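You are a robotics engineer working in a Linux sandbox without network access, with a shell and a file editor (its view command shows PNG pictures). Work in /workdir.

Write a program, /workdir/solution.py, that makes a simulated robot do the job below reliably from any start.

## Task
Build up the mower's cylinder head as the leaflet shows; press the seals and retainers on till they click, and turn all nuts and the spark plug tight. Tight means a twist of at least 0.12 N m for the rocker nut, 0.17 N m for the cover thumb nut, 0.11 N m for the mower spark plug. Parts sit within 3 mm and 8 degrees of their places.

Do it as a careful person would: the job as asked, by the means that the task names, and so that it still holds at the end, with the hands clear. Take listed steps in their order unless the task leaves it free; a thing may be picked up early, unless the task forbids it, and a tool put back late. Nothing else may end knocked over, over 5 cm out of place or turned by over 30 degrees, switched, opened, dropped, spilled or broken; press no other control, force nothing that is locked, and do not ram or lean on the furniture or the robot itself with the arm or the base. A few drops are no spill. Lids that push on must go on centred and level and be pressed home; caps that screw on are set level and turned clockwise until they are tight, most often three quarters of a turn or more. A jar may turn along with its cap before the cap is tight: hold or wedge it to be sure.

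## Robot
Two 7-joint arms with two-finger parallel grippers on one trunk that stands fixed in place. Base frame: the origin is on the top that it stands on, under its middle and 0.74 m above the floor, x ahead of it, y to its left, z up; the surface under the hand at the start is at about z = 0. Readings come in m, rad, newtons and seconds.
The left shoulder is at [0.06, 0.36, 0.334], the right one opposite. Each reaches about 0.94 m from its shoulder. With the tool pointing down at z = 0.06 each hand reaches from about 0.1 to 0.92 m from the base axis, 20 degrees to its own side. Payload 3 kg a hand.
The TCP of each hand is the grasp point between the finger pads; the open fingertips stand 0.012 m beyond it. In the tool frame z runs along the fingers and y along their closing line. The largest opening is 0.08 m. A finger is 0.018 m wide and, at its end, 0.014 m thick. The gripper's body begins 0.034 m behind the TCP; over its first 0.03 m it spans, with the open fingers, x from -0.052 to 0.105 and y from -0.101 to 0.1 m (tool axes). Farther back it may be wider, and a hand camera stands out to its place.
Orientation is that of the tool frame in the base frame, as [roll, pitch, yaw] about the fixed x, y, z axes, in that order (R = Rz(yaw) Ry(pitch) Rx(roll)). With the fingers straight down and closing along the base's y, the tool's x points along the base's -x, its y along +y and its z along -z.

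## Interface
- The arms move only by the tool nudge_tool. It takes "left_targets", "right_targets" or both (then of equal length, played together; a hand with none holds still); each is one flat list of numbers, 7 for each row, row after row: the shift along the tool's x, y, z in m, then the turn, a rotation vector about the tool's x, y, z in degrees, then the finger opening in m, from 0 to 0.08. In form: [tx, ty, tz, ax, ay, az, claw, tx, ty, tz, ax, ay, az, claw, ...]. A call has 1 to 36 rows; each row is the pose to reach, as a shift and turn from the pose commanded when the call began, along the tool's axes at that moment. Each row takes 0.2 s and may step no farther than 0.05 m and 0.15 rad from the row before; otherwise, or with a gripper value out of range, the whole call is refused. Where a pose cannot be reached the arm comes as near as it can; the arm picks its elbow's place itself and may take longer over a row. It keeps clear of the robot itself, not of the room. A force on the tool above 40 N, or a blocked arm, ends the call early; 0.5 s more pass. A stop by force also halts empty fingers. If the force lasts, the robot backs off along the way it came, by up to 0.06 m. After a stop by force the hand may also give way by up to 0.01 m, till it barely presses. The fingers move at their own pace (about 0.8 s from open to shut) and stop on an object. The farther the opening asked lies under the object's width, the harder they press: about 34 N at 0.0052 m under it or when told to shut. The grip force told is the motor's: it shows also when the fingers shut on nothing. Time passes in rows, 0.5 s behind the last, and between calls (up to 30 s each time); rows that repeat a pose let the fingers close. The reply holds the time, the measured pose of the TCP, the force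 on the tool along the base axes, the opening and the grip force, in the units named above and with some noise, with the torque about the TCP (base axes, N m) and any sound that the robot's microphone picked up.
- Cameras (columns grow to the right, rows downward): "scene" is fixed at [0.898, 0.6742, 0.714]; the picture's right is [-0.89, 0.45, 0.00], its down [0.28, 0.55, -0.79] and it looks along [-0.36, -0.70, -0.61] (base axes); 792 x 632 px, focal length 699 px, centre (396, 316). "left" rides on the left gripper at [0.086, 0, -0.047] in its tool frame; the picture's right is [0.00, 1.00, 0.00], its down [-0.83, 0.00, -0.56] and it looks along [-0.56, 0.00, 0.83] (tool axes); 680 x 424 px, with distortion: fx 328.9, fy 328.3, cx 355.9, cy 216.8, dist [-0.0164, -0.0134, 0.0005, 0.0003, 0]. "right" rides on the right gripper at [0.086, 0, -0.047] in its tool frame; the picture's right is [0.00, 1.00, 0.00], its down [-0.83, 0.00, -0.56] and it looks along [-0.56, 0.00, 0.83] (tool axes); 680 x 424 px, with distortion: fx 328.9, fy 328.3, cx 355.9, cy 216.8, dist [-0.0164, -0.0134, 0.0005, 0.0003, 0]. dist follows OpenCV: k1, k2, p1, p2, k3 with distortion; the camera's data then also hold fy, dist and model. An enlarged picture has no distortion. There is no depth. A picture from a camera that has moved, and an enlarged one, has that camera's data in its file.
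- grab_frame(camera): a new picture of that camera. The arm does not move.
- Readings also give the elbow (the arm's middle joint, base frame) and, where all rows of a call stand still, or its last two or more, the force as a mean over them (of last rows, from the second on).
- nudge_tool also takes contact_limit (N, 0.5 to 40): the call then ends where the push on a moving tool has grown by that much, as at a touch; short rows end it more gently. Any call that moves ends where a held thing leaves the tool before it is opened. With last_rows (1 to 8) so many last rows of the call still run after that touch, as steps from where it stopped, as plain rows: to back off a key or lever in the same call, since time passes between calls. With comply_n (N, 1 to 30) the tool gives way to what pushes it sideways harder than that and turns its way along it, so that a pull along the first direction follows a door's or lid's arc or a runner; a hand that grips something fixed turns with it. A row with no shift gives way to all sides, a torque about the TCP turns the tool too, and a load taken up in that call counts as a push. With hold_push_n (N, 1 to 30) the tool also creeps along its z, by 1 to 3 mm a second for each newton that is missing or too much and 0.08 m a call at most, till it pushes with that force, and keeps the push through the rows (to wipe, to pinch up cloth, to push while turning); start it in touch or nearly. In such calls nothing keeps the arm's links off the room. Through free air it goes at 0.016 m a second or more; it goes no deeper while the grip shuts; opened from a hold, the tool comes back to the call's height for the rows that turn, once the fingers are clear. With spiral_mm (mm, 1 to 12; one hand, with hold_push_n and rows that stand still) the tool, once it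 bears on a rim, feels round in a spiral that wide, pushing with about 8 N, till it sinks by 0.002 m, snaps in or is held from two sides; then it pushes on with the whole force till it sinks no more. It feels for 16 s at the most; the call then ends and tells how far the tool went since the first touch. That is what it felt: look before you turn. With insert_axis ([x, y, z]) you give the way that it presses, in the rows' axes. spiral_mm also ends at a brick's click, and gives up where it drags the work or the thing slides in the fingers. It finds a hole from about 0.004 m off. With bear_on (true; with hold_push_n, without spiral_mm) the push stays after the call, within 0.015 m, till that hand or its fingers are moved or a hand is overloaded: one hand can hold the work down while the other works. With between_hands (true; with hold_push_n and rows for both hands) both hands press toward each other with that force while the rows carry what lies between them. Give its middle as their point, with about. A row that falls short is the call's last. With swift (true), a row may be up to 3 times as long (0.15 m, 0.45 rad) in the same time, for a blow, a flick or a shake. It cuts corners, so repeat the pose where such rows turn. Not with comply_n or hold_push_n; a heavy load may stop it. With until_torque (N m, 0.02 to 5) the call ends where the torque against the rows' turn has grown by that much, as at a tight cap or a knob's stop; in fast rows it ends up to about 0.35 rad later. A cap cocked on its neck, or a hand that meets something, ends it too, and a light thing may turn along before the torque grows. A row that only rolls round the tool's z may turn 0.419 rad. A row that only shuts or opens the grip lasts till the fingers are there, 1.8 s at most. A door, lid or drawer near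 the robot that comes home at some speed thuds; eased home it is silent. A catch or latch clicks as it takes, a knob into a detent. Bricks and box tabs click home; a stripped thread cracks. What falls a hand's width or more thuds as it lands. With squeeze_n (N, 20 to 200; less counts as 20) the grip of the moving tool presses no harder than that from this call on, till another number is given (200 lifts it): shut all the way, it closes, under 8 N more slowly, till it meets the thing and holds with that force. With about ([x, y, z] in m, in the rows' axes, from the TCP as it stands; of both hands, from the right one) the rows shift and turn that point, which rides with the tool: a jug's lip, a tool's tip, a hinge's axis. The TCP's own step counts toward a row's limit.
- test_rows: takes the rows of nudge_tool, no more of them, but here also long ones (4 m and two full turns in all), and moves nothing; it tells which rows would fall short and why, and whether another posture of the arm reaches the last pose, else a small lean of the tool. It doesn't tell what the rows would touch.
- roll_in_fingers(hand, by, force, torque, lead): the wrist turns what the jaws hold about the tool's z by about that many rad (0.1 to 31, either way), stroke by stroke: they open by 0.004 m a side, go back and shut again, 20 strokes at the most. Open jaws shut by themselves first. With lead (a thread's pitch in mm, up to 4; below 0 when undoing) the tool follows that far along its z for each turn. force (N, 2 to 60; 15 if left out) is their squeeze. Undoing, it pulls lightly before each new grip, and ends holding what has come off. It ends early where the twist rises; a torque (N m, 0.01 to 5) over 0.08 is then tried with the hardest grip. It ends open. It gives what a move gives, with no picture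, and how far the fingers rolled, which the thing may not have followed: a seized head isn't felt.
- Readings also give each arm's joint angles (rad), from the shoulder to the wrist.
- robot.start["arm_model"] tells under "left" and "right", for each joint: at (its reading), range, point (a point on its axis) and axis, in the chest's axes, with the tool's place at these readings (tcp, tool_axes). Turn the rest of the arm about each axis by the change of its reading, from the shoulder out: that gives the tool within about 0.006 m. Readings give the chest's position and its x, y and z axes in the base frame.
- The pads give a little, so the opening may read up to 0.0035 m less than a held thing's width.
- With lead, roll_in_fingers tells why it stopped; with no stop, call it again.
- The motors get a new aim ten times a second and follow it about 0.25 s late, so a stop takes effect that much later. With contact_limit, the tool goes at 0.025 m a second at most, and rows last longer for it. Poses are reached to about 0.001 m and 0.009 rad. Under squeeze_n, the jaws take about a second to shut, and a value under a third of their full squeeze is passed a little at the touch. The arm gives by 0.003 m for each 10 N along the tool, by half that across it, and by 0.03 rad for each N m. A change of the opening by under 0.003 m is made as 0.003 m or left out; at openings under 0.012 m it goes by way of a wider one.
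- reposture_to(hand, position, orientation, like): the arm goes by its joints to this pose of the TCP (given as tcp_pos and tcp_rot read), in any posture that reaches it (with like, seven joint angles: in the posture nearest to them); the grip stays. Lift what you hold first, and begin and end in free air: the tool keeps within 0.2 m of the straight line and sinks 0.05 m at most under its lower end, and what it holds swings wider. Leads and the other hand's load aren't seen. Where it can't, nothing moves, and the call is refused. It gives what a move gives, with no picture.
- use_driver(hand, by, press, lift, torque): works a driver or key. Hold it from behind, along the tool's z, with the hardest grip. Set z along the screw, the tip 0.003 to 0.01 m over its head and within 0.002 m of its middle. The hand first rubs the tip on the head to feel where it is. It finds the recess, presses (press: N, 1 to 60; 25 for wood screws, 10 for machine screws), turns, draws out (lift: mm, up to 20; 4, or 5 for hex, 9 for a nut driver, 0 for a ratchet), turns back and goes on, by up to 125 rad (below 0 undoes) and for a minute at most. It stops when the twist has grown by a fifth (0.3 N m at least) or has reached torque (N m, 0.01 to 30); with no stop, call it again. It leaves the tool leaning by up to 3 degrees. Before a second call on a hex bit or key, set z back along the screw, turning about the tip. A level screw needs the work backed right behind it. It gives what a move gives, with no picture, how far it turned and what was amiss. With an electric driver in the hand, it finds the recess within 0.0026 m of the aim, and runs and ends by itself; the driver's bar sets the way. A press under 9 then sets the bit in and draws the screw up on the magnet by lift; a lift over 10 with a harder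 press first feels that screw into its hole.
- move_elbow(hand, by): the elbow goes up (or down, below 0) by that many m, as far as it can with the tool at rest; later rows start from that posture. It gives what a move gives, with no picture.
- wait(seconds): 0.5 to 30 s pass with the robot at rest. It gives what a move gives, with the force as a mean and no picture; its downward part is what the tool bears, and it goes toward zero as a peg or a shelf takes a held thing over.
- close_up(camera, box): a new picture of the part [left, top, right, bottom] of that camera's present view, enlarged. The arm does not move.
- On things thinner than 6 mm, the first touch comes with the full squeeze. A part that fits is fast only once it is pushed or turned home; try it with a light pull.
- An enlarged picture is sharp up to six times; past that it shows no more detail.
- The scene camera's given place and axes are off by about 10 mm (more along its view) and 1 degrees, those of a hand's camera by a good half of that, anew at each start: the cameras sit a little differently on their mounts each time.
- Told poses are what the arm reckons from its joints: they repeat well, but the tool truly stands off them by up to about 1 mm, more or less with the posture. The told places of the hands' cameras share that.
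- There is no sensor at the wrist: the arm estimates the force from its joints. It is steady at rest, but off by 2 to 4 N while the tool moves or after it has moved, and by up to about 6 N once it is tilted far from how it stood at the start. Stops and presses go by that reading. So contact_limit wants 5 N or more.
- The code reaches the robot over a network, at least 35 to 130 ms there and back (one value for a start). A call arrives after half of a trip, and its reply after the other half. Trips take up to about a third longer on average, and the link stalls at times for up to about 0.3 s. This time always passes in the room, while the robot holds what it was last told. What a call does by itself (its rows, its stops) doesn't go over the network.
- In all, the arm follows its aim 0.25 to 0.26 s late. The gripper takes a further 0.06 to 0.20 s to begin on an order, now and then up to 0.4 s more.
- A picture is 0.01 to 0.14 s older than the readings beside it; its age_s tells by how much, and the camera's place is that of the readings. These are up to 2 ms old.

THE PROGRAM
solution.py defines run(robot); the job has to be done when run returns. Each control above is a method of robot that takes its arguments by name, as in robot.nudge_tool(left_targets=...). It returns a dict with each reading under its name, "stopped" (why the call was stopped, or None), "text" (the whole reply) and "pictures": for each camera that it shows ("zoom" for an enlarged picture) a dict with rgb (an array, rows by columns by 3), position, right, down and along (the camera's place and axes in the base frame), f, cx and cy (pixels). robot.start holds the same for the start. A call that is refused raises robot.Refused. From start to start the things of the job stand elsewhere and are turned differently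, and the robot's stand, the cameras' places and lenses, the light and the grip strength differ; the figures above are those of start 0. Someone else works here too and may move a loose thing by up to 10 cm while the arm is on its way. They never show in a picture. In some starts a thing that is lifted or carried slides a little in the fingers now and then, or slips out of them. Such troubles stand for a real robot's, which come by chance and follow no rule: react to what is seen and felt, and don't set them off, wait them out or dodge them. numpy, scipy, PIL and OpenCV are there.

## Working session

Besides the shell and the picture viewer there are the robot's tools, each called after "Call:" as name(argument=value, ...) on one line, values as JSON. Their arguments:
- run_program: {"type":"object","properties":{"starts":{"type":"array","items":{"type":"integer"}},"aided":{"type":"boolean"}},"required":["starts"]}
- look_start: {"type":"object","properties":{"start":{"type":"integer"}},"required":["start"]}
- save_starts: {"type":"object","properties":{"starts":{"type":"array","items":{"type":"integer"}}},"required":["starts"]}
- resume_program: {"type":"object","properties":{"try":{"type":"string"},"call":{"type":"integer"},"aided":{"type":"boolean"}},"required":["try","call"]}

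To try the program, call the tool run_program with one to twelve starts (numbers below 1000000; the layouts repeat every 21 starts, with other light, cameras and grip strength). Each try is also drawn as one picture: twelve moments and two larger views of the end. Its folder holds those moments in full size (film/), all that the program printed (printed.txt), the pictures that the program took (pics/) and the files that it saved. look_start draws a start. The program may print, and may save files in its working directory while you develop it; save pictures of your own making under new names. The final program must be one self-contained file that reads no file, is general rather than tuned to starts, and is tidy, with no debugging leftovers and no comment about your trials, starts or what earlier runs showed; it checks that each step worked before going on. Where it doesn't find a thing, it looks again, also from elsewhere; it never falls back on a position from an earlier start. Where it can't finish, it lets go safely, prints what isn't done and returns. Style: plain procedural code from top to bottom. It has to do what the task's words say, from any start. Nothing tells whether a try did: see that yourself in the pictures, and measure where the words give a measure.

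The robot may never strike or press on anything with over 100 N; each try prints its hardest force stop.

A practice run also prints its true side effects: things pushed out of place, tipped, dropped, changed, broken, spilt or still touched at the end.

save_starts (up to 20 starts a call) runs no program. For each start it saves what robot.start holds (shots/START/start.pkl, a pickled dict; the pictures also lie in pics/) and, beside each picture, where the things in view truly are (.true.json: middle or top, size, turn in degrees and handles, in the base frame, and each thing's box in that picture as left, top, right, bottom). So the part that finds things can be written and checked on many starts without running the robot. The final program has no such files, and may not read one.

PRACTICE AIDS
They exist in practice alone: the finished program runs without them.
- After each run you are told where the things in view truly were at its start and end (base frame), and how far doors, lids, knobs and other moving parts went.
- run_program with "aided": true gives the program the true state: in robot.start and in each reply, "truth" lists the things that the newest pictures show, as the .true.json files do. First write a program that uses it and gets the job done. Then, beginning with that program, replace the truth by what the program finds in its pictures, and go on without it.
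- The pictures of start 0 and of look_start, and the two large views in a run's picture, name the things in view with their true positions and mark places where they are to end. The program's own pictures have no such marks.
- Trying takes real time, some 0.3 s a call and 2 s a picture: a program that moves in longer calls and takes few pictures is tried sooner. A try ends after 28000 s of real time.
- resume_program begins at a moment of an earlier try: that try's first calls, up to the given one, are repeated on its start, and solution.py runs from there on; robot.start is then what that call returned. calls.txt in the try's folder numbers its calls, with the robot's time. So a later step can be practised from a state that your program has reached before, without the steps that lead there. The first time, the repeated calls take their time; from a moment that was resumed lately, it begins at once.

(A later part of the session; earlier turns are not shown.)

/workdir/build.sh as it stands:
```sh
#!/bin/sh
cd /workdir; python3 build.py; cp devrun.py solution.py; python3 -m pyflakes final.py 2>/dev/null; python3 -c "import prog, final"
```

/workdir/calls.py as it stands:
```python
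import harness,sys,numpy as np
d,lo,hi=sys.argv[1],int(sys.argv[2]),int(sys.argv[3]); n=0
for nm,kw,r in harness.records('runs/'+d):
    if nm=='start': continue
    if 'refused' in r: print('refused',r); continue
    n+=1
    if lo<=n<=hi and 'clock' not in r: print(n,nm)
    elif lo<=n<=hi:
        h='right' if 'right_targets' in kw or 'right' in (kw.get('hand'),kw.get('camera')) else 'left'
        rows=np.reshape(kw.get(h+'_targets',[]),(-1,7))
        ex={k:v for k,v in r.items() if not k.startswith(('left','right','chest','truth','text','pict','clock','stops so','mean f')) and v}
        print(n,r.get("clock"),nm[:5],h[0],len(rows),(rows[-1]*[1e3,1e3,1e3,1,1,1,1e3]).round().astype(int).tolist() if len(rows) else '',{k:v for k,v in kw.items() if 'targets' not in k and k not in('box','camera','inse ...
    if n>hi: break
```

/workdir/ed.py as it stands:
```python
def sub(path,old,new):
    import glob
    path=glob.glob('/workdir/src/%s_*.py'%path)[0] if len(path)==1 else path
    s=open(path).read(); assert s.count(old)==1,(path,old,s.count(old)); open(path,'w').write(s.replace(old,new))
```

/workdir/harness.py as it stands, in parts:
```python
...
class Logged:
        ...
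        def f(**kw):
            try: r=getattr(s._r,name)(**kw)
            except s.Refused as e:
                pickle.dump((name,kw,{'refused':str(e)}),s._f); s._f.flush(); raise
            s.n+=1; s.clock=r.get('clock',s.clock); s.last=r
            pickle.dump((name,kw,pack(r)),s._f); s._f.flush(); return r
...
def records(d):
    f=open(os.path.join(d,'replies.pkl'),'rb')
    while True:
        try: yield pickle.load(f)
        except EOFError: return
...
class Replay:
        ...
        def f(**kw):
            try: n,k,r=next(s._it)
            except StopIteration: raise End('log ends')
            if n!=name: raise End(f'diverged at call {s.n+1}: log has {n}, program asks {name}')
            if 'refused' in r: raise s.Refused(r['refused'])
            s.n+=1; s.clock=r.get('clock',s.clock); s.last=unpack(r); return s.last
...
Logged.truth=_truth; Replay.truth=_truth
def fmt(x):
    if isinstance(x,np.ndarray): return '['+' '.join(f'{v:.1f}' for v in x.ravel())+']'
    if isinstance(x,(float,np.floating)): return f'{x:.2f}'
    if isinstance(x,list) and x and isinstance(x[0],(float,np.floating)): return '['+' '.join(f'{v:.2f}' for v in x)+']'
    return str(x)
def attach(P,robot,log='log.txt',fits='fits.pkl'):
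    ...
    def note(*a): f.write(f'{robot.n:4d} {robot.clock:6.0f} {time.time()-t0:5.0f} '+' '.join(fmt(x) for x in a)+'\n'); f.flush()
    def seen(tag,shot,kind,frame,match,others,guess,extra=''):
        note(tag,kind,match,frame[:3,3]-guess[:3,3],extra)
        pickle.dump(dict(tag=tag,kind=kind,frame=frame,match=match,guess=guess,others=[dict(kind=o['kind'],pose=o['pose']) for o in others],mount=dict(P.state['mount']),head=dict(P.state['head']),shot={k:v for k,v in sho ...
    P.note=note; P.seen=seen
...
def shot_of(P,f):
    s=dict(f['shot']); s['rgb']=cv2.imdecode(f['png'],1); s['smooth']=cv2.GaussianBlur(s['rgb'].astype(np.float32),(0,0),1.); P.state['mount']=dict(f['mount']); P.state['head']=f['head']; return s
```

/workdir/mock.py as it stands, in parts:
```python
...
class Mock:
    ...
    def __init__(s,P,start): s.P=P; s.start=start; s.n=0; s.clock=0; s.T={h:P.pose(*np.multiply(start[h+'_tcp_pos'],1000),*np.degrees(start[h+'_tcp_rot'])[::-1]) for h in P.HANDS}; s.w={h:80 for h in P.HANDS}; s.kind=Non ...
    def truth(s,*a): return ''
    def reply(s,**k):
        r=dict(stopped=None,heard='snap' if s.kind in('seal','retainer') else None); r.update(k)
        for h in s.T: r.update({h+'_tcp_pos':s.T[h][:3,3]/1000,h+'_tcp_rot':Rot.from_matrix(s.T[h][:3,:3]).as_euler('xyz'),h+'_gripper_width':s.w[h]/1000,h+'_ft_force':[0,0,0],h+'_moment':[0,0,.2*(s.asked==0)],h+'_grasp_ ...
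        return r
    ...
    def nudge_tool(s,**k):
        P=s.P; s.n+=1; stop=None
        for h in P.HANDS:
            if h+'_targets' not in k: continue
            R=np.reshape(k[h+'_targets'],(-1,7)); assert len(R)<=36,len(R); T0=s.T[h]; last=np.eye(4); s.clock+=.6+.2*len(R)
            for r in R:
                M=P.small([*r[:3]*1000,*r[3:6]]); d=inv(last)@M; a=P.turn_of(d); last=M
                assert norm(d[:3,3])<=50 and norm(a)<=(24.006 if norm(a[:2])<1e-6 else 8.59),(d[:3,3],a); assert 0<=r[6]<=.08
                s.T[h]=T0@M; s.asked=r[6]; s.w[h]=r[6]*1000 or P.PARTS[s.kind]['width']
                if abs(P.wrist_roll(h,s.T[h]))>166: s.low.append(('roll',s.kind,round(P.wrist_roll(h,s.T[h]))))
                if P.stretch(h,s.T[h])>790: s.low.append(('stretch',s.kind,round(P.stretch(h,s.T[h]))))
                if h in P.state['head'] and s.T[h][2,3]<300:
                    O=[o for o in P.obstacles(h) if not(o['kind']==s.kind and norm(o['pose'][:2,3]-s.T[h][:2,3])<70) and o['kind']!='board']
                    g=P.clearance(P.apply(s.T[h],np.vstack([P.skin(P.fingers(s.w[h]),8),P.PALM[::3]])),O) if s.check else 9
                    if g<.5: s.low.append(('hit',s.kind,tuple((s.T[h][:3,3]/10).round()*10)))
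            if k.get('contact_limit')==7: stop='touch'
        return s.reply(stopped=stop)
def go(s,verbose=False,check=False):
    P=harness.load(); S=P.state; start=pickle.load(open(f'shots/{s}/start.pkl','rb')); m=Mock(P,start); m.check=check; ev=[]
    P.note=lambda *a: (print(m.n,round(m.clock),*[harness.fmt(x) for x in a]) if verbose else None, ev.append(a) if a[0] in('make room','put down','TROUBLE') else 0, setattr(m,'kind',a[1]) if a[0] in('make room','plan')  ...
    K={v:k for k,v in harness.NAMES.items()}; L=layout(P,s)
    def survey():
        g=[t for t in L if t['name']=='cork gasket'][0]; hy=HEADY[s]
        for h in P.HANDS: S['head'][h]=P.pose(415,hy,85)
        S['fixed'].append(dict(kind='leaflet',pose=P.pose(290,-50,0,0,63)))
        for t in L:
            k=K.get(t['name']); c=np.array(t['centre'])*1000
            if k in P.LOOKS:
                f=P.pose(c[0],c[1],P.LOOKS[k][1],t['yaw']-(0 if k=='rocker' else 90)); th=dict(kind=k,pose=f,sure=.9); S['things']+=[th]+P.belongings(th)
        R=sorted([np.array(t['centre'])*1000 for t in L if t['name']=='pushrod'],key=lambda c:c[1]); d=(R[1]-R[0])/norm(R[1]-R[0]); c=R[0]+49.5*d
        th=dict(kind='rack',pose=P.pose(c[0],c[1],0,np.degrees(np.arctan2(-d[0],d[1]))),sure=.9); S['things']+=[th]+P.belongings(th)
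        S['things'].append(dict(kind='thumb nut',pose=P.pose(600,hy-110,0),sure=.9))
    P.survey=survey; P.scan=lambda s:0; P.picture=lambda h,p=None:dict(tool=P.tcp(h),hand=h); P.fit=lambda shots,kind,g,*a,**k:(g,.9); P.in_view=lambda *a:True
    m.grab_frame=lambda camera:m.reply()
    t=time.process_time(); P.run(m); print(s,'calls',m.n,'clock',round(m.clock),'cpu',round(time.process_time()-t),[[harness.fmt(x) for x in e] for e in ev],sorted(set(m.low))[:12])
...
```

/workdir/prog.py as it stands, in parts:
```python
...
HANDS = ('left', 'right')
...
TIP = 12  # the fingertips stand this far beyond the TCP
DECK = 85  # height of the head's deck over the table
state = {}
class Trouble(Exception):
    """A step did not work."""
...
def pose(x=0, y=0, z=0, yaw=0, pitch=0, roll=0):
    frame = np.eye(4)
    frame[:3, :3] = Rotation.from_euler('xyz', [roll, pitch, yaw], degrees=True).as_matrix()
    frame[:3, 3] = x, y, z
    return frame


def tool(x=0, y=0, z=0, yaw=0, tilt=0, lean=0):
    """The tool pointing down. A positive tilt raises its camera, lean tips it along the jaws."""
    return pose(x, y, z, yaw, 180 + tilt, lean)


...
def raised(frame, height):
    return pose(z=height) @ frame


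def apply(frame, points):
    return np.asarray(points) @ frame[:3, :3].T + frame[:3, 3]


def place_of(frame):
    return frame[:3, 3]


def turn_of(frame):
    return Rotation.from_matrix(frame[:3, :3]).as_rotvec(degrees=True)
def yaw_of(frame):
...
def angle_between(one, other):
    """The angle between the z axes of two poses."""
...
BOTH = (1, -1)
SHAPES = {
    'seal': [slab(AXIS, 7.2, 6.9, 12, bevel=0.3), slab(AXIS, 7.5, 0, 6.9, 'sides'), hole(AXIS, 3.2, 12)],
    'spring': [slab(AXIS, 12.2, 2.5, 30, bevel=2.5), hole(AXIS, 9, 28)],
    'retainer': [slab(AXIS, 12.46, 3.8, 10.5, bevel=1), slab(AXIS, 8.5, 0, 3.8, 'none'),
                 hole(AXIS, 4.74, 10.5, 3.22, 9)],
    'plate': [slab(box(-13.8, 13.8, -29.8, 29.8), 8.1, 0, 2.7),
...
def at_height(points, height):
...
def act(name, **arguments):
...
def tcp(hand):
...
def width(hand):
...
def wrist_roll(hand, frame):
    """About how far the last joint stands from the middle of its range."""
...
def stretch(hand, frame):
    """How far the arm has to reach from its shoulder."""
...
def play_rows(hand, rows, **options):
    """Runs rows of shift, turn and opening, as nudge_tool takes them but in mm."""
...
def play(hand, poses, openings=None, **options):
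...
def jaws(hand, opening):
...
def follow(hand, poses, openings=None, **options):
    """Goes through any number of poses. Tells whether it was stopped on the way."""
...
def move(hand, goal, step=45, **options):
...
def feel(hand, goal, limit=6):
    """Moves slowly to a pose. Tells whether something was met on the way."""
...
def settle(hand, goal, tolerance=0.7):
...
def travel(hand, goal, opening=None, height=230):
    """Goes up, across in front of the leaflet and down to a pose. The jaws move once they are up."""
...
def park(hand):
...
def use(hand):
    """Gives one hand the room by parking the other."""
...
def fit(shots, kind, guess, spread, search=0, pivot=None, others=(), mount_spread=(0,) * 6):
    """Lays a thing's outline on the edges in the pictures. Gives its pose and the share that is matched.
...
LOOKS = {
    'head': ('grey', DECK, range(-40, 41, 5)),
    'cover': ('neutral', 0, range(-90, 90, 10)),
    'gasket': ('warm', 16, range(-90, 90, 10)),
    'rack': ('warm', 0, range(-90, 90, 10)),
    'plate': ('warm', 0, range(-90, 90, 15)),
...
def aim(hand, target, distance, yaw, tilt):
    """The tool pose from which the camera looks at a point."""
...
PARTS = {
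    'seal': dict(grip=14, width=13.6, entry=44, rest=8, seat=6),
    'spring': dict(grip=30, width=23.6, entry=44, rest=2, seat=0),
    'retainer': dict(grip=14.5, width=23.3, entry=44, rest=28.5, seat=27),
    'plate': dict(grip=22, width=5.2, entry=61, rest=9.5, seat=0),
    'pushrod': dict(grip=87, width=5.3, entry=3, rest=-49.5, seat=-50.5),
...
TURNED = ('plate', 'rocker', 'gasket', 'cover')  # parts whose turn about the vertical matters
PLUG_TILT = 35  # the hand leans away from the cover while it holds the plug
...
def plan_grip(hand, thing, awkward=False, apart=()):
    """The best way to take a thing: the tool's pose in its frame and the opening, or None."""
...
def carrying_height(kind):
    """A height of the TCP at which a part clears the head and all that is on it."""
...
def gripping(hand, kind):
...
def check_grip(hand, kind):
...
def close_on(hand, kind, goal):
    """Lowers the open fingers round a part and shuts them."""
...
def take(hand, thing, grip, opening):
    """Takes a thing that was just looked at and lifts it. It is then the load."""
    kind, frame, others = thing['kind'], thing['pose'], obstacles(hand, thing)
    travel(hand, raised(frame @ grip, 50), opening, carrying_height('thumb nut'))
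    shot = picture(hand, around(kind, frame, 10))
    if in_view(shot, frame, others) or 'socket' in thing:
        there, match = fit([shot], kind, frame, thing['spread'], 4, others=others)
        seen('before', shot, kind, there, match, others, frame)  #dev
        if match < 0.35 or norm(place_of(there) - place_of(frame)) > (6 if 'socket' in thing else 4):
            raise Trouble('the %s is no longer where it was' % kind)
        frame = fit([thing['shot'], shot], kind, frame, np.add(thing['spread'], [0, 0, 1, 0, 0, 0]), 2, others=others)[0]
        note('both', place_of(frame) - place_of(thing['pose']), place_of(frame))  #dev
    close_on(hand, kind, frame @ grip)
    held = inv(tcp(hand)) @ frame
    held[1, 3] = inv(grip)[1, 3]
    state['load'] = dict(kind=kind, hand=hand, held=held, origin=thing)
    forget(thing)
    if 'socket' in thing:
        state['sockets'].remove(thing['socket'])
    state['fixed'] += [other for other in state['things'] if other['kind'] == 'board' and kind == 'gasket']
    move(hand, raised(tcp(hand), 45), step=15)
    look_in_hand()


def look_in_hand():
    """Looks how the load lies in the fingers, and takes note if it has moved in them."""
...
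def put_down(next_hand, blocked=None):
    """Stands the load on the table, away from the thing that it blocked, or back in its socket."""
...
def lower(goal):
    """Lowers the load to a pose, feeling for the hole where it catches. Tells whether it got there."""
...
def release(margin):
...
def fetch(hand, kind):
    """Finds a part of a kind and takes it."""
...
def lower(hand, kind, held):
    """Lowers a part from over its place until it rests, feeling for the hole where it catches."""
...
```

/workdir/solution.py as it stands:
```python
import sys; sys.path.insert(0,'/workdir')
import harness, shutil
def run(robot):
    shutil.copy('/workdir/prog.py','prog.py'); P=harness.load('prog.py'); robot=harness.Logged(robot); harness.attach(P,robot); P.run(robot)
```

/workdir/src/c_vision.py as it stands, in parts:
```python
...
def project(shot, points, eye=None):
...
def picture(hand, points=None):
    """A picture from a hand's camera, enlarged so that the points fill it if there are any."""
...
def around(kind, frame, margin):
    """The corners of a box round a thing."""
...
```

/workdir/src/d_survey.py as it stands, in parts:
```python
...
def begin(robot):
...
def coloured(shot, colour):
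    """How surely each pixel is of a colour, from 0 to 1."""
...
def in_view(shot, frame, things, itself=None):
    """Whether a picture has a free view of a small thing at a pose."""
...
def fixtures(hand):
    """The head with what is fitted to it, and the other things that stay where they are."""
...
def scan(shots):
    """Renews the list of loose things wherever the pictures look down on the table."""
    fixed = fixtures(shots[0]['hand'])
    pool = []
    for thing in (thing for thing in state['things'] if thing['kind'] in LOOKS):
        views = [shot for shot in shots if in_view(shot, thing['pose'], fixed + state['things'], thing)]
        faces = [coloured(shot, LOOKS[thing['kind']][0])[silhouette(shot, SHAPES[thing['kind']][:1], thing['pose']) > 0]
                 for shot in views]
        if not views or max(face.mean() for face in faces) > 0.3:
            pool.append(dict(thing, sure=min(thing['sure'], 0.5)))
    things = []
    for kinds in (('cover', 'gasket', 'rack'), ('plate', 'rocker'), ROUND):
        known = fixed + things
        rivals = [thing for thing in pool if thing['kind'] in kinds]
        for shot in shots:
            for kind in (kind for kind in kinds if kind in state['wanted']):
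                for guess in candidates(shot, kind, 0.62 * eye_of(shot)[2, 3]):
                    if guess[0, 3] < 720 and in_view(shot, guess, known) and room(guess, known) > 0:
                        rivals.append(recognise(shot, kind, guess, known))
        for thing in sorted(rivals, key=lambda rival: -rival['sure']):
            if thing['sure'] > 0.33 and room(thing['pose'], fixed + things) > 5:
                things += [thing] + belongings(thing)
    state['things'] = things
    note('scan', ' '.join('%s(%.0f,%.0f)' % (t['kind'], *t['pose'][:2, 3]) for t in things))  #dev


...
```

```bash
cd /workdir; for d in 021_start1 021_start22 021_start43 021_start64 022_start1 022_start43; do echo "== $d"; grep -E "STEP|RUN|grip force|held|PULL" runs/$d/log.txt | cut -c18-210 | head -5; done; cat yawtrack.py; for s in 1 9; do for y in 26 -26; do python3 yawtrack.py 020_start$s "rocker nut" $(python3 -c "print((40 if $s==1 else -60)+$y)") | cut -c1-400; done; done
```

```text
== 021_start1
 STEP rocker nut left 0 26 0
 grip force 36.00 95
 RUN rocker nut [380, 669, 957, 1239, 1525, 1812, 2098, 2160, 2160, 2160, 2160, 2160]
 held ['2160/0.17', '2160/0.06', '2160/0.11', '2160/0.22', '2160/0.26', '2160/0.25', '2160/0.02', '2160/0.06']
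 held deep ['2160/0.18', '2160/0.18', '2160/0.12', '2160/0.13', '2160/0.23', '2160/0.13', '2160/0.11', '2160/-0.07']
== 021_start22
 STEP rocker nut left 0 26 0
 grip force 28.80 95
 RUN rocker nut [384, 668, 945, 1224, 1510, 1794, 2081, 2160, 2160, 2160, 2160, 2160]
 held ['2160/0.13', '2160/-0.04', '2160/0.12', '2160/0.08', '2160/0.14', '2160/0.09', '2160/0.02', '2160/0.08']
 held deep ['2160/-0.01', '2160/-0.04', '2160/-0.04', '2160/-0.01', '2160/-0.07', '2160/-0.01', '2160/0.00', '2160/-0.03']
== 021_start43
 STEP rocker nut left 0 26 0
 grip force 27.90 94
 RUN rocker nut [373, 652, 934, 1221, 1506, 1790, 2077, 2160, 2160, 2160, 2160, 2160]
 held ['2160/0.05', '2160/-0.05', '2160/0.09', '2160/0.04', '2160/0.04', '2160/0.10', '2160/0.08', '2160/0.01']
 held deep ['2160/0.01', '2160/-0.01', '2160/0.00', '2160/0.02', '2160/0.17', '2160/-0.10', '2160/0.02', '2160/0.06']
== 021_start64
 STEP rocker nut left 0 26 0
 grip force 31.00 95
 RUN rocker nut [374, 657, 943, 1224, 1501, 1789, 2077, 2161, 2161, 2161, 2161, 2161]
 held ['2161/0.22', '2161/-0.01', '2161/-0.03', '2161/0.12', '2161/-0.02', '2161/0.02', '2160/-0.04', '2160/-0.05']
 held deep ['2160/-0.07', '2160/-0.06', '2160/-0.05', '2160/0.00', '2160/-0.05', '2160/-0.04', '2160/-0.04', '2160/-0.05']
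== 022_start1
 STEP gasket right 0 0 90
 STEP cover right 0 0 90
 STEP thumb nut right 0 -80 90
 grip force 36.40 35
 RUN thumb nut [1980, 2041, 2108, 2178, 2207, 2219, 2231, 2234, 2237, 2238, 2239, 2241, 2242, 2243]
== 022_start43
 STEP gasket right 0 0 90
 STEP cover right 0 0 90
 STEP thumb nut right 0 -80 90
 grip force 27.20 34
 RUN thumb nut [1996, 2059, 2129, 2178, 2182, 2184, 2195, 2207, 2210, 2213, 2216, 2218, 2220, 2222]
import harness,sys,numpy as np
d,name,y=sys.argv[1],sys.argv[2],float(sys.argv[3]); n=0; out=[]; tot=None; last=None
for nm,kw,r in harness.records('runs/'+d):
    if nm=='start' or 'refused' in r: continue
    n+=1
    T=[t for t in r.get('truth') or [] if name in t['name'] and abs(t['centre'][1]*1000-y)<4 and .05<t['centre'][2]<.16 and 0.40<t['centre'][0]<.52]
    if T:
        t=T[0]
        if last is None: tot=0
        else:
            dlt=(last-t['yaw'])%360
            if dlt>330: dlt-=360
            tot+=dlt
        if last!=t['yaw'] or not out: out.append(f"{n}:{t['yaw']:.0f}/{tot:.0f}/{t['foot_top_z'][0]*1000:.0f}")
        last=t['yaw']
print(d,name,y,' '.join(out))
020_start1 rocker nut 66.0 345:167/0/148 348:168/-1/145 349:72/95/144 353:151/376/144 356:-137/664/143 359:-55/942/142 362:20/1227/141 365:98/1509/141 368:168/1799/140 369:-119/2086/139 372:-133/2100/139 376:-134/2101/139 380:-135/2102/139 386:-136/2103/139 392:-137/2104/139 399:-138/2105/139
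020_start1 rocker nut 14.0 416:144/0/148 420:48/96/144 425:126/378/144 426:-155/659/143 430:-85/949/142 431:-14/1238/141 433:56/1528/140 434:134/1810/140 435:-156/2100/139 438:-158/2102/139 441:-159/2103/139 444:-161/2105/139 450:-163/2107/139 454:-164/2108/139 457:-165/2109/139
020_start9 rocker nut -34.0 384:102/0/148 385:101/1/148 386:102/0/147 387:104/-2/145 388:9/93/144 393:86/376/144 394:158/664/143 396:-128/950/142 398:-46/1228/141 400:26/1516/141 401:98/1804/140 402:168/2094/139 406:38/2224/139 409:36/2226/139 412:34/2228/139 415:32/2230/139
020_start9 rocker nut -86.0 432:141/0/148 435:142/-1/145 436:46/95/144 441:118/383/144 445:-165/666/143 447:-92/953/142 451:-19/1240/141 454:52/1529/140 455:123/1818/140 458:-161/2102/139 461:-163/2104/139 467:-164/2105/139
```

```bash
cd /workdir; for d in 021_start1 021_start22 021_start43 021_start64; do grep -E "STEP|RUN|TROUBLE" runs/$d/log.txt | cut -c18-210 | tail -n +3; done; python3 calls.py 020_start9 386 406 | cut -c1-170; sed -n 1,200p runs/021_start1/exp.py | tail -12 | cut -c1-200; cat runs/020_start1/printed.txt | tail -5 | cut -c1-300
```

```text
 STEP gasket right 0 0 90
 TROUBLE the left arm did not get to its place
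 TROUBLE the left arm did not get to its place
 TROUBLE the left arm did not get to its place
 STEP cover right 0 0 90
 TROUBLE the left arm did not get to its place
 TROUBLE the left arm did not get to its place
 TROUBLE the left arm did not get to its place
 STEP thumb nut right 0 -80 90
 TROUBLE the left arm did not get to its place
 TROUBLE the left arm did not get to its place
 TROUBLE the left arm did not get to its place
 STEP gasket right 0 0 90
 TROUBLE the left arm did not get to its place
 TROUBLE the left arm did not get to its place
 TROUBLE the left arm did not get to its place
 STEP cover right 0 0 90
 TROUBLE the left arm did not get to its place
 TROUBLE the left arm did not get to its place
 TROUBLE the left arm did not get to its place
 STEP thumb nut right 0 -80 90
 TROUBLE the left arm did not get to its place
 TROUBLE the left arm did not get to its place
 TROUBLE the left arm did not get to its place
 STEP gasket right 0 0 90
 TROUBLE the left arm did not get to its place
 TROUBLE the left arm did not get to its place
 TROUBLE the left arm did not get to its place
 STEP cover right 0 0 90
 TROUBLE the left arm did not get to its place
 TROUBLE the left arm did not get to its place
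 TROUBLE the left arm did not get to its place
 STEP thumb nut right 0 -80 90
 TROUBLE the left arm did not get to its place
 TROUBLE the left arm did not get to its place
 TROUBLE the left arm did not get to its place
 STEP gasket right 0 0 90
 TROUBLE the left arm did not get to its place
 TROUBLE the left arm did not get to its place
 TROUBLE the left arm did not get to its place
 STEP cover right 0 0 90
 TROUBLE the left arm did not get to its place
 TROUBLE the left arm did not get to its place
 TROUBLE the left arm did not get to its place
 STEP thumb nut right 0 -80 90
 TROUBLE the left arm did not get to its place
 TROUBLE the left arm did not get to its place
 TROUBLE the left arm did not get to its place
386 526.8 nudge l 2 [1, 0, 0, 0, 0, 0, 0]  -> [413.7, -34.1, 166.7] [-180, 0, -180] F [0.9, -1.6, -0.9] w 16.5  
387 528.0 nudge l 2 [0, 0, 5, 0, 0, 0, 0] {'contact_limit': 6} -> [413.6, -33.9, 164.0] [180, 0, -180] F [-0.2, -0.4, -0.7] w 16.5  {'stopped': "stopped in row 2 (left ha
388 531.2 nudge l 13 [-1, 1, 0, -1, 0, 96, 0]  -> [414.9, -32.9, 164.0] [-180, -1, 85] F [0.0, -0.7, -1.1] w 16.5  
389 532.2 nudge l 2 [0, 0, -8, 0, 0, 0, 0] {'contact_limit': 7} -> [414.9, -32.9, 164.0] [-180, -1, 85] F [-0.6, -0.8, -0.9] w 16.5  {'stopped': "stopped in row 2 (left h
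390 533.3 nudge l 1 [0, 0, 0, 0, 0, 0, 26]  -> [414.9, -32.9, 164.0] [-180, -1, 84] F [-0.5, -0.7, 0.2] w 26.5  
391 537.7 nudge l 19 [-1, 0, 5, 1, -1, -147, 26]  -> [413.8, -33.7, 158.5] [-180, 0, -129] F [0.7, -1.2, -0.6] w 26.5  
392 538.7 nudge l 2 [0, -1, 0, 0, 0, 0, 26]  -> [413.8, -33.9, 158.5] [180, 0, -129] F [0.6, -1.0, 0.7] w 26.5  
393 545.1 nudge l 26 [0, 0, 0, 0, 0, 0, 26]  -> [414.5, -33.8, 159.1] [180, 0, -129] F [0.7, -1.4, -0.6] w 26.7  
394 551.6 nudge l 26 [0, 0, 0, 0, 0, 0, 26]  -> [414.7, -33.9, 159.0] [180, 0, -129] F [-1.0, -0.7, -0.2] w 26.5  
395 552.6 nudge l 2 [0, 0, 0, 0, 0, 1, 26]  -> [414.4, -34.0, 158.9] [180, 0, -129] F [-0.7, -0.7, 0.4] w 26.5  
396 558.8 nudge l 26 [0, 0, 0, 0, 0, 0, 26]  -> [414.0, -34.4, 158.4] [-180, 0, -129] F [-0.1, -1.2, -0.6] w 26.5  
397 559.7 nudge l 2 [-1, 0, 0, 0, 0, 0, 26]  -> [414.5, -33.9, 158.1] [180, 0, -129] F [0.0, -0.7, 0.4] w 26.5  
398 565.9 nudge l 26 [0, 0, 0, 0, 0, 0, 26]  -> [415.0, -33.9, 158.5] [180, 0, -129] F [0.4, -0.2, -1.3] w 26.5  
399 566.9 nudge l 2 [0, 1, 0, 0, 0, 0, 26]  -> [413.9, -34.1, 158.2] [-180, 0, -129] F [0.2, -0.8, -0.6] w 26.5  
400 573.1 nudge l 26 [0, 0, 0, 0, 0, 0, 26]  -> [414.1, -33.6, 158.5] [-180, 0, -129] F [0.1, 0.4, -1.0] w 25.7  
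401 579.4 nudge l 26 [0, 0, 0, 0, 0, 0, 26]  -> [413.9, -34.2, 158.5] [-180, 0, -129] F [0.6, -0.4, -0.6] w 25.7  
402 583.4 nudge l 16 [0, 0, 0, 0, 0, 288, 0]  -> [414.9, -34.6, 158.0] [180, 0, -58] F [3.6, -3.9, 1.5] w 16.7  
403 585.2 nudge l 3 [0, 0, 0, 0, 0, 0, 26]  -> [414.9, -34.6, 157.9] [180, 0, -58] F [0.2, -1.5, 0.8] w 25.9  
404 588.2 nudge l 12 [0, 0, 0, 0, 0, -288, 26]  -> [414.2, -33.7, 158.9] [-180, 0, -129] F [-0.1, -0.2, -1.3] w 25.9  
405 589.1 nudge l 2 [0, 0, 0, 0, 0, 0, 26]  -> [414.1, -33.8, 158.8] [180, 0, -129] F [0.1, -0.7, -0.9] w 25.9  
406 593.1 nudge l 16 [0, 0, 0, 0, 0, 288, 0]  -> [414.2, -32.9, 157.9] [180, 0, -58] F [0.8, 2.3, 0.4] w 17.0  
                P.settle(hand,axis@P.tool(z=h)); P.settle(hand,axis@P.tool(z=46))
            P.settle(hand,axis@P.tool(z=39)); pull(hand,16); P.settle(hand,axis@P.tool(z=45)); pull(hand,16)
            P.settle(hand,axis@P.tool(z=46)); u=undo(); P.settle(hand,axis@P.tool(z=46,yaw=30))
            r=P.act('roll_in_fingers',hand=hand,by=1.0,force=15,torque=.25,lead=1.0); note('roll',u,tot(),str({k:v for k,v in r.items() if not k.startswith(('left','right','chest','truth','text','pict
    P.start_thread=start_thread; P.screw=screw
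    for step in (('rocker nut','left',0,26,0),('gasket','right',0,0,90),('cover','right',0,0,90),('thumb nut','right',0,-80,90)):
        note('STEP',*step)
        for i in range(3):
            try: P.fit_part(*step); break
            except P.Trouble as t:
                note('TROUBLE',t)
                for h in P.HANDS: P.let_go(h)
```

```bash
cd /workdir; cat > t5.py <<'E'
import harness,sys,numpy as np
for d,lo,hi in (('020_start1',325,467),('020_start9',365,471)):
    n=0; last={}
    for nm,kw,r in harness.records('runs/'+d):
        if nm=='start' or 'refused' in r: continue
        n+=1
        if n>hi: break
        if n<lo: continue
        for t in r.get('truth') or []:
            if any(k in t['name'] for k in ('rocker arm','pushrod','retainer')) and t['centre'][2]>.07:
                key=(t['name'],round(t['centre'][1]*20)); v=([round(c*1000,1) for c in t['centre']],t['yaw'],t['tilt'],[round(c*1000,1) for c in t['foot_top_z']])
                if last.get(key)!=v: print(d[-1],n,t['name'][:8],v); last[key]=v
        if n==hi-1: T=r['truth']
print([t for t in T if 'nut' in t['name']][:1])
E
python3 t5.py | awk 'NR<70' | cut -c1-330
```

```text
1 325 pushrod ([439.0, 14.0, 82.0], 159.0, 0, [35.0, 129.0])
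1 325 rocker a ([413.0, 14.0, 149.0], 90.0, 1, [139.0, 158.0])
1 325 pushrod ([439.0, 66.0, 82.0], 150.0, 0, [35.0, 129.0])
1 325 rocker a ([412.0, 66.0, 134.0], 90.0, 0, [124.0, 143.0])
1 325 spring r ([385.0, 14.0, 118.0], -177.0, 0, [112.0, 123.0])
1 325 spring r ([385.0, 66.0, 118.0], 109.0, 0, [112.0, 123.0])
1 326 rocker a ([413.0, 14.0, 134.0], 90.0, 0, [124.0, 143.0])
1 369 rocker a ([412.0, 66.0, 133.0], 90.0, 0, [124.0, 143.0])
1 435 rocker a ([413.0, 14.0, 133.0], 90.0, 0, [124.0, 143.0])
1 450 rocker a ([413.0, 14.0, 133.0], 89.0, 0, [124.0, 143.0])
9 365 pushrod ([438.0, -86.0, 82.0], -169.0, 0, [35.0, 129.0])
9 365 rocker a ([413.0, -86.0, 134.0], 90.0, 0, [124.0, 143.0])
9 365 pushrod ([439.0, -34.0, 82.0], -167.0, 0, [35.0, 129.0])
9 365 rocker a ([413.0, -34.0, 133.0], 90.0, 1, [124.0, 143.0])
9 365 spring r ([385.0, -86.0, 118.0], -176.0, 0, [112.0, 123.0])
9 365 spring r ([385.0, -34.0, 118.0], 110.0, 0, [112.0, 123.0])
9 366 rocker a ([412.0, -86.0, 134.0], 90.0, 0, [124.0, 143.0])
9 406 pushrod ([439.0, -34.0, 82.0], -167.0, 0, [35.0, 128.0])
9 406 rocker a ([413.0, -34.0, 133.0], 90.0, 1, [123.0, 143.0])
9 409 pushrod ([439.0, -34.0, 82.0], -168.0, 0, [35.0, 128.0])
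9 458 rocker a ([412.0, -86.0, 133.0], 90.0, 0, [124.0, 143.0])
[{'name': 'rocker nut', 'centre': [0.415, -0.086, 0.146], 'size': [0.018, 0.017, 0.015], 'yaw': -164.0, 'tilt': 0, 'foot_top_z': [0.139, 0.154]}]
```

```bash
cd /workdir; grep -h "shut rocker nut\|shut plug" runs/020_start1/log.txt runs/020_start9/log.txt | cut -c18-60; python3 yawtrack.py 020_start1 "spark" 40 | tr ' ' '\n' | cut -d/ -f2,3 | tr '\n' ' '; echo; for a in "1 -40" "1 120" "9 -140" "9 20"; do set -- $a; python3 yawtrack.py 020_start$1 "thumb" $2 | tr ' ' '\n' | cut -d/ -f2 | tail -n +28 | tr '\n' ' '; echo; done; grep -h "VAR\|roll\|PULL" runs/022_start*/log.txt | cut -c18-220
```

```text
 shut rocker nut 16.90 36.00 [0.2 0.1 0.4]
 shut rocker nut 16.40 36.10 [-0.0 0.2 -0.1
 shut plug 12.20 35.80 [0.2 -0.6 0.7]
 shut rocker nut 16.50 45.20 [0.3 -0.4 -0.2
 shut rocker nut 16.50 44.50 [0.1 0.0 -0.1]
 shut plug 11.90 44.80 [-0.2 0.0 -0.3]
020_start1 spark 40.0  
1577 1647 1717 1716 1786 1787 1856 1926 1996 2066 2137 2198 2213 2212 2222 2224 2225 2230 2229 2230 2229 2230 2229 

1439 1509 1576 1646 1716 1786 1856 1926 1996 2067 2137 2160 
1581 1650 1721 1790 1860 1861 1931 2002 2072 2142 2160 
 VAR 46 70 24 2155 2194/0.23 2208/0.19 2210/0.00! 2217/0.02 2221/0.06 2221/0.43!
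 VAR 46 70 6 2156 2199/0.17 2212/-0.01 2219/0.01 2223/0.06 2227/0.10 2225/-0.10!
 VAR 42 26 24 2156 2175/0.97 2193/0.08 2202/0.11 2209/-0.03 2214/0.13 2220/0.19! 2223/0.03 2225/0.13 2225/-0.03!
 VAR 38 26 24 2146 2168/1.10 2186/0.06 2196/0.21! 2202/0.22 2205/0.14! 2210/0.10 2213/0.02 2217/0.01 2220/0.02
 VAR 38 26 3 2157 2176/1.24 2193/0.07 2201/0.19 2208/0.08 2212/0.09 2213/0.06 2214/-0.05 2215/-0.04 2217/0.07
 PULL (0.8, -24.3) (1.5, -25.1) (2.4, -10.6) (3.4, -7.2) (4.9, -20.4) (6.3, -20.1) ('w', 10.1, -10.6)
 PULL (0.5, 10.7) (1.1, -16.4) (2.1, 4.4) (3.1, 3.1) (4.2, -18.3) (6.3, 0.1) ('w', 6.4, 0.9)
 roll 2142 2182 {'stopped': None, 'clock': 1037.6, 'stops so far': '9, the hardest at 51 N', 'fingers rolled': 0.995, 'strokes': 1}
 VAR 46 70 24 2157 2191/0.96 2195/0.04 2202/0.06 2202/-0.08! 2206/-0.01 2207/0.36!
 VAR 46 70 6 2156 2194/0.81 2199/0.09 2205/0.04 2206/-0.02! 2208/0.07 2211/0.00
 VAR 42 26 24 2160 2182/0.10 2197/0.03! 2199/0.07 2204/0.17 2207/-0.02 2209/0.03 2210/-0.04 2211/-0.06! 2212/-0.13
 VAR 38 26 24 2158 2182/0.10 2203/0.00! 2204/0.04 2206/-0.13! 2207/0.00 2224/-0.01! 2225/0.18 2226/0.06 2226/-0.13!
 VAR 38 26 3 2150 2176/0.21 2182/-0.03! 2190/-0.01 2198/0.24 2202/0.05 2206/-0.01 2207/0.01 2209/0.03 2211/-0.13
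 PULL (0.4, -4.1) (0.9, -28.1) (2.1, -24.3) (3.5, -31.1) (5.4, -30.1) ('w', 9.3, -4.6)
 PULL (0.5, -15.5) (1.6, -9.1) (2.5, -3.2) (7.1, -5.5) ('w', 7.2, -5.5)
 roll 2158 2175 {'stopped': None, 'clock': 998.9, 'stops so far': '10, the hardest at 48 N', 'fingers rolled': 0.995, 'strokes': 1}
```

```bash
cd /workdir; cat > src/f_fit.py <<'E'
# ---------------------------------------------------------------- fitting parts

# In the leaflet's order: the part, the hand, its place on the head, and the tool's yaw there.
STEPS = (
    [(kind, 'left', -30, 26 * s, 0) for kind in ('seal', 'spring', 'retainer') for s in BOTH]
    + [('plate', 'left', 12, 0, 0)]
    + [(kind, 'left', u, 26 * s, 0) for kind, u in (('pushrod', 24), ('rocker', 0), ('rocker nut', 0)) for s in BOTH]
    + [('gasket', 'right', 0, 0, 90), ('cover', 'right', 0, 0, 90), ('thumb nut', 'right', 0, -80, 90),
       ('thumb nut', 'left', 0, 80, -90), ('plug', 'left', 94, 0, 0)])

PRESSED = {'seal': 9, 'retainer': 12}  # the opening at which the fingertips bear on them

# Height of the TCP over the deck, the tool's tilt, the turn of one stroke, the turns that run the
# part down and draw it tight, and the twist wanted in N m.
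THREADS = {
    'rocker nut': dict(height=72.5, tilt=0, sweep=270, turns=8.2, twist=0.12),
    'thumb nut': dict(height=46, tilt=0, sweep=70, turns=7.4, twist=0.17),
    'plug': dict(height=18, tilt=PLUG_TILT, sweep=84, turns=6.3, twist=0.11),
}


def seat_for(axis, kind, height):
    """The load's pose on its place at a height, turned so that the tool has the yaw meant for it."""
    grip_yaw = yaw_of(inv(state['load']['held']))
    if kind in ('gasket', 'cover'):
        grip_yaw = 90 if grip_yaw > 0 else -90
    return axis @ pose(z=height, yaw=0 if kind in ('plate', 'rocker') else -grip_yaw)


def set_on(hand, kind, axis):
    """Carries the load to its place and lowers it as far as the hand gets it."""
    part = PARTS[kind]
    for _ in range(3):
        hover = seat_for(axis, kind, part['entry'] + 3)
        travel(hand, raised(hover, 10) @ inv(state['load']['held']), height=carrying_height(kind))
        state['offered'] = True
        look_in_hand()
        settle(hand, hover @ inv(state['load']['held']), 0.5)
        check_grip(hand, kind)
        note('hover', place_of(inv(hover) @ tcp(hand) @ state['load']['held']), place_of(state['load']['held']))  #dev
        if kind == 'gasket' or lower(seat_for(axis, kind, part['rest'])) or state['clicked']:
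            return
        move(hand, raised(hover, 10) @ inv(state['load']['held']), step=10)
    raise Trouble('the %s does not go down onto its place' % kind)


def press(hand, kind, axis, height):
    """Pushes a seal or a retainer from a height down its stem with the fingertips until it clicks."""
    top = max(piece['top'] for piece in SHAPES[kind]) + TIP
    over = axis @ tool(z=height + top + 8)
    for _ in range(2):
        if state['clicked']:
            return
        move(hand, over)
        jaws(hand, PRESSED[kind])
        settle(hand, over)
        feel(hand, axis @ tool(z=PARTS[kind]['seat'] + top - 2))
        for _ in range(30):
            stopped = play_rows(hand, [[0, 0, 1.6, 0, 0, 0, PRESSED[kind]]] * 2)['stopped']
            left = (inv(axis) @ tcp(hand))[2, 3] - top - PARTS[kind]['seat']
            firm = stopped or state[hand + '_ft_force'][2] > 34
            if state['clicked'] or firm or left < -5:
                break
        note('pressed', state['clicked'], left, state[hand + '_ft_force'])  #dev
        move(hand, raised(over, 12), step=10)
    if not state['clicked'] and not (firm and abs(left) < 2):
        raise Trouble('the %s did not click' % kind)


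def turned_about(axis, frame, angle):
    """A pose turned clockwise about an upright axis."""
    return axis @ pose(yaw=-angle) @ inv(axis) @ frame


def start_thread(hand, kind, axis):
    """Turns a nut or the plug in the hand until a light pull shows that its thread has taken."""
    for _ in range(3):
        start = tcp(hand)
        follow(hand, [turned_about(axis, start, angle) for angle in range(7, 36, 7)])
        turned = tcp(hand)
        follow(hand, [raised(turned, 4)] * 3)
        rise = tcp(hand)[2, 3] - turned[2, 3]
        note('pull', rise, state[hand + '_ft_force'])  #dev
        check_grip(hand, kind)
        if rise < 2.2:
            play_rows(hand, [[*(-4 * tcp(hand)[2, :3]), 0, 0, 0, 0]])
            return
        settle(hand, raised(start, 5))
        if not lower(seat_for(axis, kind, PARTS[kind]['rest'])):
            break
    raise Trouble('the thread of the %s does not take' % kind)


def stroke_start(hand, kind, axis, sweep):
    """Where a stroke begins. The long ones on the rocker nuts use most of the wrist's range."""
    middle = axis @ tool(z=THREADS[kind]['height'], tilt=THREADS[kind]['tilt'])
    return turned_about(axis, middle, wrist_roll(hand, middle) * (kind == 'rocker nut') - sweep / 2)


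def turning_rows(tilt, sweep, step, opening):
    """Rows that turn a tilted tool clockwise about the vertical."""
    down = np.array([-np.sin(np.radians(tilt)), 0, np.cos(np.radians(tilt))])
    return [[0, 0, 0, *(down * angle), opening] for angle in np.linspace(0, sweep, int(np.ceil(sweep / step)) + 1)]


def run_down(hand, kind, axis):
    """Grips, turns, lets go and turns back, until the part is down and the full grip slips on it."""
    tilt, sweep, turns = (THREADS[kind][key] for key in ('tilt', 'sweep', 'turns'))
    step, opening = 8.4 if tilt else 24, PARTS[kind]['width'] + 8
    stroke = turning_rows(tilt, sweep, step, 0) + turning_rows(tilt, sweep, step, opening)[::-1]
    left, stops = int(np.ceil(turns * 360 / sweep)), 0
    while left > 0 and stops < 6:
        if state['opening'][hand] == 0:
            jaws(hand, opening)
        settle(hand, stroke_start(hand, kind, axis, sweep), 1.2)
        count = min(36 // len(stroke), left) if left > 8 else 1
        if play_rows(hand, stroke * count)['stopped']:
            stops += 1
            jaws(hand, opening)
        else:
            left -= count
        note('stroke', left, state['robot'].spin(kind, axis))  #dev


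def resists(hand, kind, axis):
    """Whether a slow stroke on a nut meets the twist that is wanted."""
    thread = THREADS[kind]
    settle(hand, stroke_start(hand, kind, axis, 60), 1.2)
    jaws(hand, 0)
    check_grip(hand, kind)
    stopped = play_rows(hand, turning_rows(0, 60, 10, 0)[1:], until_torque=thread['twist'])['stopped']
    jaws(hand, PARTS[kind]['width'] + 8)
    note('resists', bool(stopped), state['robot'].spin(kind, axis))  #dev
    return bool(stopped)


def flats_resist(hand, axis):
    """Turns the plug by its hexagon. Once it is tight, its corners pry the jaws apart."""
    start = axis @ tool(z=-8, yaw=30, tilt=40)
    jaws(hand, 36)
    settle(hand, raised(start, max(0, tcp(hand)[2, 3] - start[2, 3])), 1.2)
    feel(hand, start, 8)
    settle(hand, start, 1.2)
    play_rows(hand, [[0] * 7] * 2, squeeze_n=26)
    widths = [width(hand)]
    while len(widths) < 11 and widths[-1] < min(widths) + 1.3:
        play(hand, [turned_about(axis, start, 7 * len(widths))])
        widths.append(width(hand))
    play_rows(hand, [[0, 0, 0, 0, 0, 0, 36]], squeeze_n=200)
    note('flats', widths, state['robot'].spin('plug', axis))  #dev
    if not 19 < min(widths) < 24:
        raise Trouble('the hexagon of the plug is not between the fingers')
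    return widths[-1] >= min(widths) + 1.3


def screw(hand, kind, axis):
    start_thread(hand, kind, axis)
    release(8)
    run_down(hand, kind, axis)
    if not any(flats_resist(hand, axis) if kind == 'plug' else resists(hand, kind, axis) for _ in range(8)):
        raise Trouble('the %s does not come tight' % kind)


def painted(shot, kind, frame):
    """How much of a part's upper rim has its colour in a picture. Steel and black parts always pass."""
    if kind not in LOOKS or LOOKS[kind][0] == 'neutral':
        return 1.0
    face = SHAPES[kind][0]
    pixels = project(shot, apply(frame, at_height(face['points'] - 2 * face['normals'], face['top'])))
    return cv2.remap(coloured(shot, LOOKS[kind][0]), pixels[None].astype(np.float32), None, cv2.INTER_LINEAR).mean()


def in_place(frame, seat):
    error = inv(seat) @ frame
    return norm(error[:2, 3]) < 2.5 and abs(error[2, 3]) < 3.6 and angle_between(frame, seat) < 5


def locate(hand, kind, seat):
    """Looks for a part on or over its seat, from other sides too if need be. Gives its pose or None."""
    part, others = PARTS[kind], fixtures(hand)
    lifts = np.arange(0, part['entry'] - part['seat'] + 5, 7)
    spread = (0.7, 0.7, 3, 2, 2, 8 if kind == 'plug' else 3 * (kind in TURNED))
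    target = place_of(seat) * [1, 1, 0] + [0, 0, DECK + 30]
    best, least = None, 0.5
    for turn in (0, 55, -55):
        if turn or norm(place_of(tcp(hand)) - target) > 150:
            travel(hand, aim(hand, target, 270 if kind in ('gasket', 'cover') else 220, turn, 15), 40, 250)
        else:
            move(hand, raised(tcp(hand), 55))
        shot = picture(hand, np.vstack([around(kind, seat, 12), around(kind, raised(seat, lifts[-1]), 0)]))
        for lift in lifts:
            frame, match = max((fit([shot], kind, raised(seat, lift) @ pose(yaw=yaw), spread, 4, others=others)
                                for yaw in ((0, 15, 30, 45) if kind == 'plug' else (0,))), key=lambda entry: entry[1])
            colour = painted(shot, kind, frame)
            if lift == 0 or match > 0.5: seen('seated', shot, kind, frame, match, others, seat, [*turn_of(inv(seat) @ frame), colour])  #dev
            if match > 0.5 and colour > 0.15 and in_place(frame, seat):
                return frame
            if match > least and colour > 0.15:
                best, least = frame, match
    return best


def free_hand(hand):
    """Puts down what a hand still holds, or else opens it, and lifts it clear."""
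    if state['load'] and state['load']['hand'] == hand:
        if gripping(hand, state['load']['kind']):
            try:
                put_down(hand)
            except Trouble as trouble:
                print('Could not put it down properly:', trouble)
                feel(hand, raised(tcp(hand), -tcp(hand)[2, 3]))
        state['load'] = None
    if tcp(hand)[2, 3] < 230 or state['opening'][hand] == 0:
        jaws(hand, min(80, width(hand) + 10))
        move(hand, raised(tcp(hand), max(0, 230 - tcp(hand)[2, 3])))


def bring(hand, kind, axis, found):
    """Gets a part onto its place and makes it fast. found is its pose if it is on the head already."""
    if found is not None and kind in PRESSED:
        travel(hand, axis @ tool(z=90), height=carrying_height(kind))
        press(hand, kind, axis, (inv(axis) @ found)[2, 3] + 2)
        return
    if found is not None and kind in THREADS:
        goal = axis @ tool(z=max((inv(axis) @ found)[2, 3] + PARTS[kind]['grip'], THREADS[kind]['height']),
                           tilt=THREADS[kind]['tilt'])
        travel(hand, raised(goal, 40), PARTS[kind]['width'] + 8, carrying_height(kind))
        close_on(hand, kind, goal)
        state['load'] = dict(kind=kind, hand=hand, origin=dict(kind=kind),
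                             held=inv(goal) @ raised(axis, (inv(axis) @ found)[2, 3]))
        lower(seat_for(axis, kind, PARTS[kind]['rest']))
    elif found is not None:
        thing = dict(kind=kind, pose=found)
        plan = plan_grip(hand, thing)
        if not plan:
            raise Trouble('the %s sits askew and cannot be taken again' % kind)
        take(hand, thing, *plan)
        set_on(hand, kind, axis)
    else:
        fetch(hand, kind)
        set_on(hand, kind, axis)
    if kind in THREADS:
        screw(hand, kind, axis)
        return
    release(13 if kind in ('gasket', 'cover') else 8.5)
    if kind in PRESSED:
        press(hand, kind, axis, PARTS[kind]['rest'])


def fit_part(kind, hand, u, v, yaw):
    """One step of the leaflet, tried again as long as there is hope."""
    axis = state['head'][hand] @ pose(u, v, 0, yaw)
    seat = state['head'][hand] @ pose(u, v, PARTS[kind]['seat'])
    state.update(clicked=False, offered=False)
    found, fast = None, False
    for _ in range(8):
        try:
            bring(hand, kind, axis, found)
            fast = True
        except Trouble as trouble:
            print('%s: %s' % (kind, trouble))
            note('TROUBLE', trouble, state['robot'].truth(kind, True))  #dev
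            act('grab_frame', camera='scene')  #dev
            note('  truth', state['robot'].truth(kind, True))  #dev
            fast = state['clicked'] or kind not in PRESSED and kind not in THREADS
            for either in HANDS:
                free_hand(either)
        if state['offered']:
            use(hand)
            found = locate(hand, kind, seat)
            state['offered'] = found is not None
            if found is not None and fast and in_place(found, seat):
                note('DONE', kind, state['robot'].truth(kind))  #dev
                state['fitted'].append((kind, inv(state['head'][hand]) @ seat))
                return
            note('DOUBT', kind, found is not None, state['robot'].truth(kind))  #dev
    raise Trouble('the %s could not be fitted' % kind)


def run(robot):
    begin(robot)
    try:
        state['wanted'] = {step[0] for step in STEPS}
        survey()
        for index, step in enumerate(STEPS):
            state['wanted'] = {later[0] for later in STEPS[index:]}
            note('STEP', *step)  #dev
            fit_part(*step)
    except Trouble as trouble:
        print('Stopped: %s.' % trouble)
    for hand in HANDS:
        try:
            free_hand(hand)
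            park(hand)
        except Trouble as trouble:
            print('The %s hand is not parked: %s.' % (hand, trouble))
    missing = [step[0] for step in STEPS[len(state['fitted']):]]
    print('Not done: %s.' % ', '.join(missing) if missing else 'The cylinder head is built up.')
E
python3 - <<'E'
from ed import sub
sub('d',"for kind in (kind for kind in kinds if kind in state['wanted']):","for kind in (kind for kind in kinds if kind in state['wanted'] or kind == 'rack'):")
sub('e',"""    if in_view(shot, frame, others) or 'socket' in thing:
""","""    if 'shot' in thing and (in_view(shot, frame, others) or 'socket' in thing):
""")
sub('/workdir/harness.py',"def fmt(x):","""def _spin(s,kind,axis):
    T=[t for t in s.truth(kind) if np.hypot(*(np.array(t[0][:2])-axis[:2,3]))<6]
    return f'{T[0][1]:.0f}/{T[0][3][0]}' if T else '-'
Logged.spin=_spin; Replay.spin=_spin
def fmt(x):""")
sub('/workdir/harness.py',"in('hand','opening',","in('hand','wide','opening',")
sub('/workdir/harness.py',"head=dict(P.state['head']),","head=dict(P.state['head']),tint=dict(P.state['table_tint']),")
sub('/workdir/harness.py',"P.state['head']=f['head'];","P.state['head']=f['head']; P.state['table_tint']=f.get('tint',{});")
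sub('/workdir/mock.py',"    def truth(s,*a): return ''","    def truth(s,*a): return ''\n    spin=truth")
sub('/workdir/mock.py',"if k.get('contact_limit')==7: stop='touch'","""if 'until_torque' in k: stop='torque'
            if len(R)==3 and abs(np.linalg.norm(R[0][:3])-.004)<1e-6: s.T[h]=T0
            if s.kind=='plug' and s.T[h][2,3]<82 and s.asked==0 and s.T[h][0,3]>500: s.w[h]=20.5+s.n%3""")
sub('/workdir/mock.py',"P.stretch(h,s.T[h])>790","P.stretch(h,s.T[h])>703 or P.stretch(h,s.T[h])<222")
sub('/workdir/mock.py',"P.in_view=lambda *a:True","P.in_view=lambda *a:True; P.painted=lambda *a:1; P.raise_elbow=lambda h:0")
sub('/workdir/mock.py',"heard='snap' if s.kind in('seal','retainer') else None","heard='snap' if s.kind in('seal','retainer') and s.asked in (.009,.012) else None")
E
./build.sh; python3 mock.py - 2 9 15 2>&1 | cut -c1-900
```

```text
seal: the seal did not click
seal: the seal did not click
seal: the seal did not click
seal: the seal did not click
seal: the seal did not click
seal: the seal did not click
seal: the seal did not click
seal: the seal did not click
Stopped: the seal could not be fitted.
Not done: seal, seal, spring, spring, retainer, retainer, plate, pushrod, pushrod, rocker, rocker, rocker nut, rocker nut, gasket, cover, thumb nut, thumb nut, plug.
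2 calls 267 clock 284 cpu 0 [['TROUBLE', 'the seal did not click', ''], ['TROUBLE', 'the seal did not click', ''], ['TROUBLE', 'the seal did not click', ''], ['TROUBLE', 'the seal did not click', ''], ['TROUBLE', 'the seal did not click', ''], ['TROUBLE', 'the seal did not click', ''], ['TROUBLE', 'the seal did not click', ''], ['TROUBLE', 'the seal did not click', '']] []
seal: the seal did not click
seal: the seal did not click
seal: the seal did not click
seal: the seal did not click
seal: the seal did not click
seal: the seal did not click
seal: the seal did not click
seal: the seal did not click
Stopped: the seal could not be fitted.
Not done: seal, seal, spring, spring, retainer, retainer, plate, pushrod, pushrod, rocker, rocker, rocker nut, rocker nut, gasket, cover, thumb nut, thumb nut, plug.
9 calls 267 clock 283 cpu 0 [['TROUBLE', 'the seal did not click', ''], ['TROUBLE', 'the seal did not click', ''], ['TROUBLE', 'the seal did not click', ''], ['TROUBLE', 'the seal did not click', ''], ['TROUBLE', 'the seal did not click', ''], ['TROUBLE', 'the seal did not click', ''], ['TROUBLE', 'the seal did not click', ''], ['TROUBLE', 'the seal did not click', '']] []
seal: the seal did not click
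seal: the seal did not click
seal: the seal did not click
seal: the seal did not click
seal: the seal did not click
seal: the seal did not click
seal: the seal did not click
seal: the seal did not click
Stopped: the seal could not be fitted.
Not done: seal, seal, spring, spring, retainer, retainer, plate, pushrod, pushrod, rocker, rocker, rocker nut, rocker nut, gasket, cover, thumb nut, thumb nut, plug.
15 calls 267 clock 283 cpu 0 [['TROUBLE', 'the seal did not click', ''], ['TROUBLE', 'the seal did not click', ''], ['TROUBLE', 'the seal did not click', ''], ['TROUBLE', 'the seal did not click', ''], ['TROUBLE', 'the seal did not click', ''], ['TROUBLE', 'the seal did not click', ''], ['TROUBLE', 'the seal did not click', ''], ['TROUBLE', 'the seal did not click', '']] []
```

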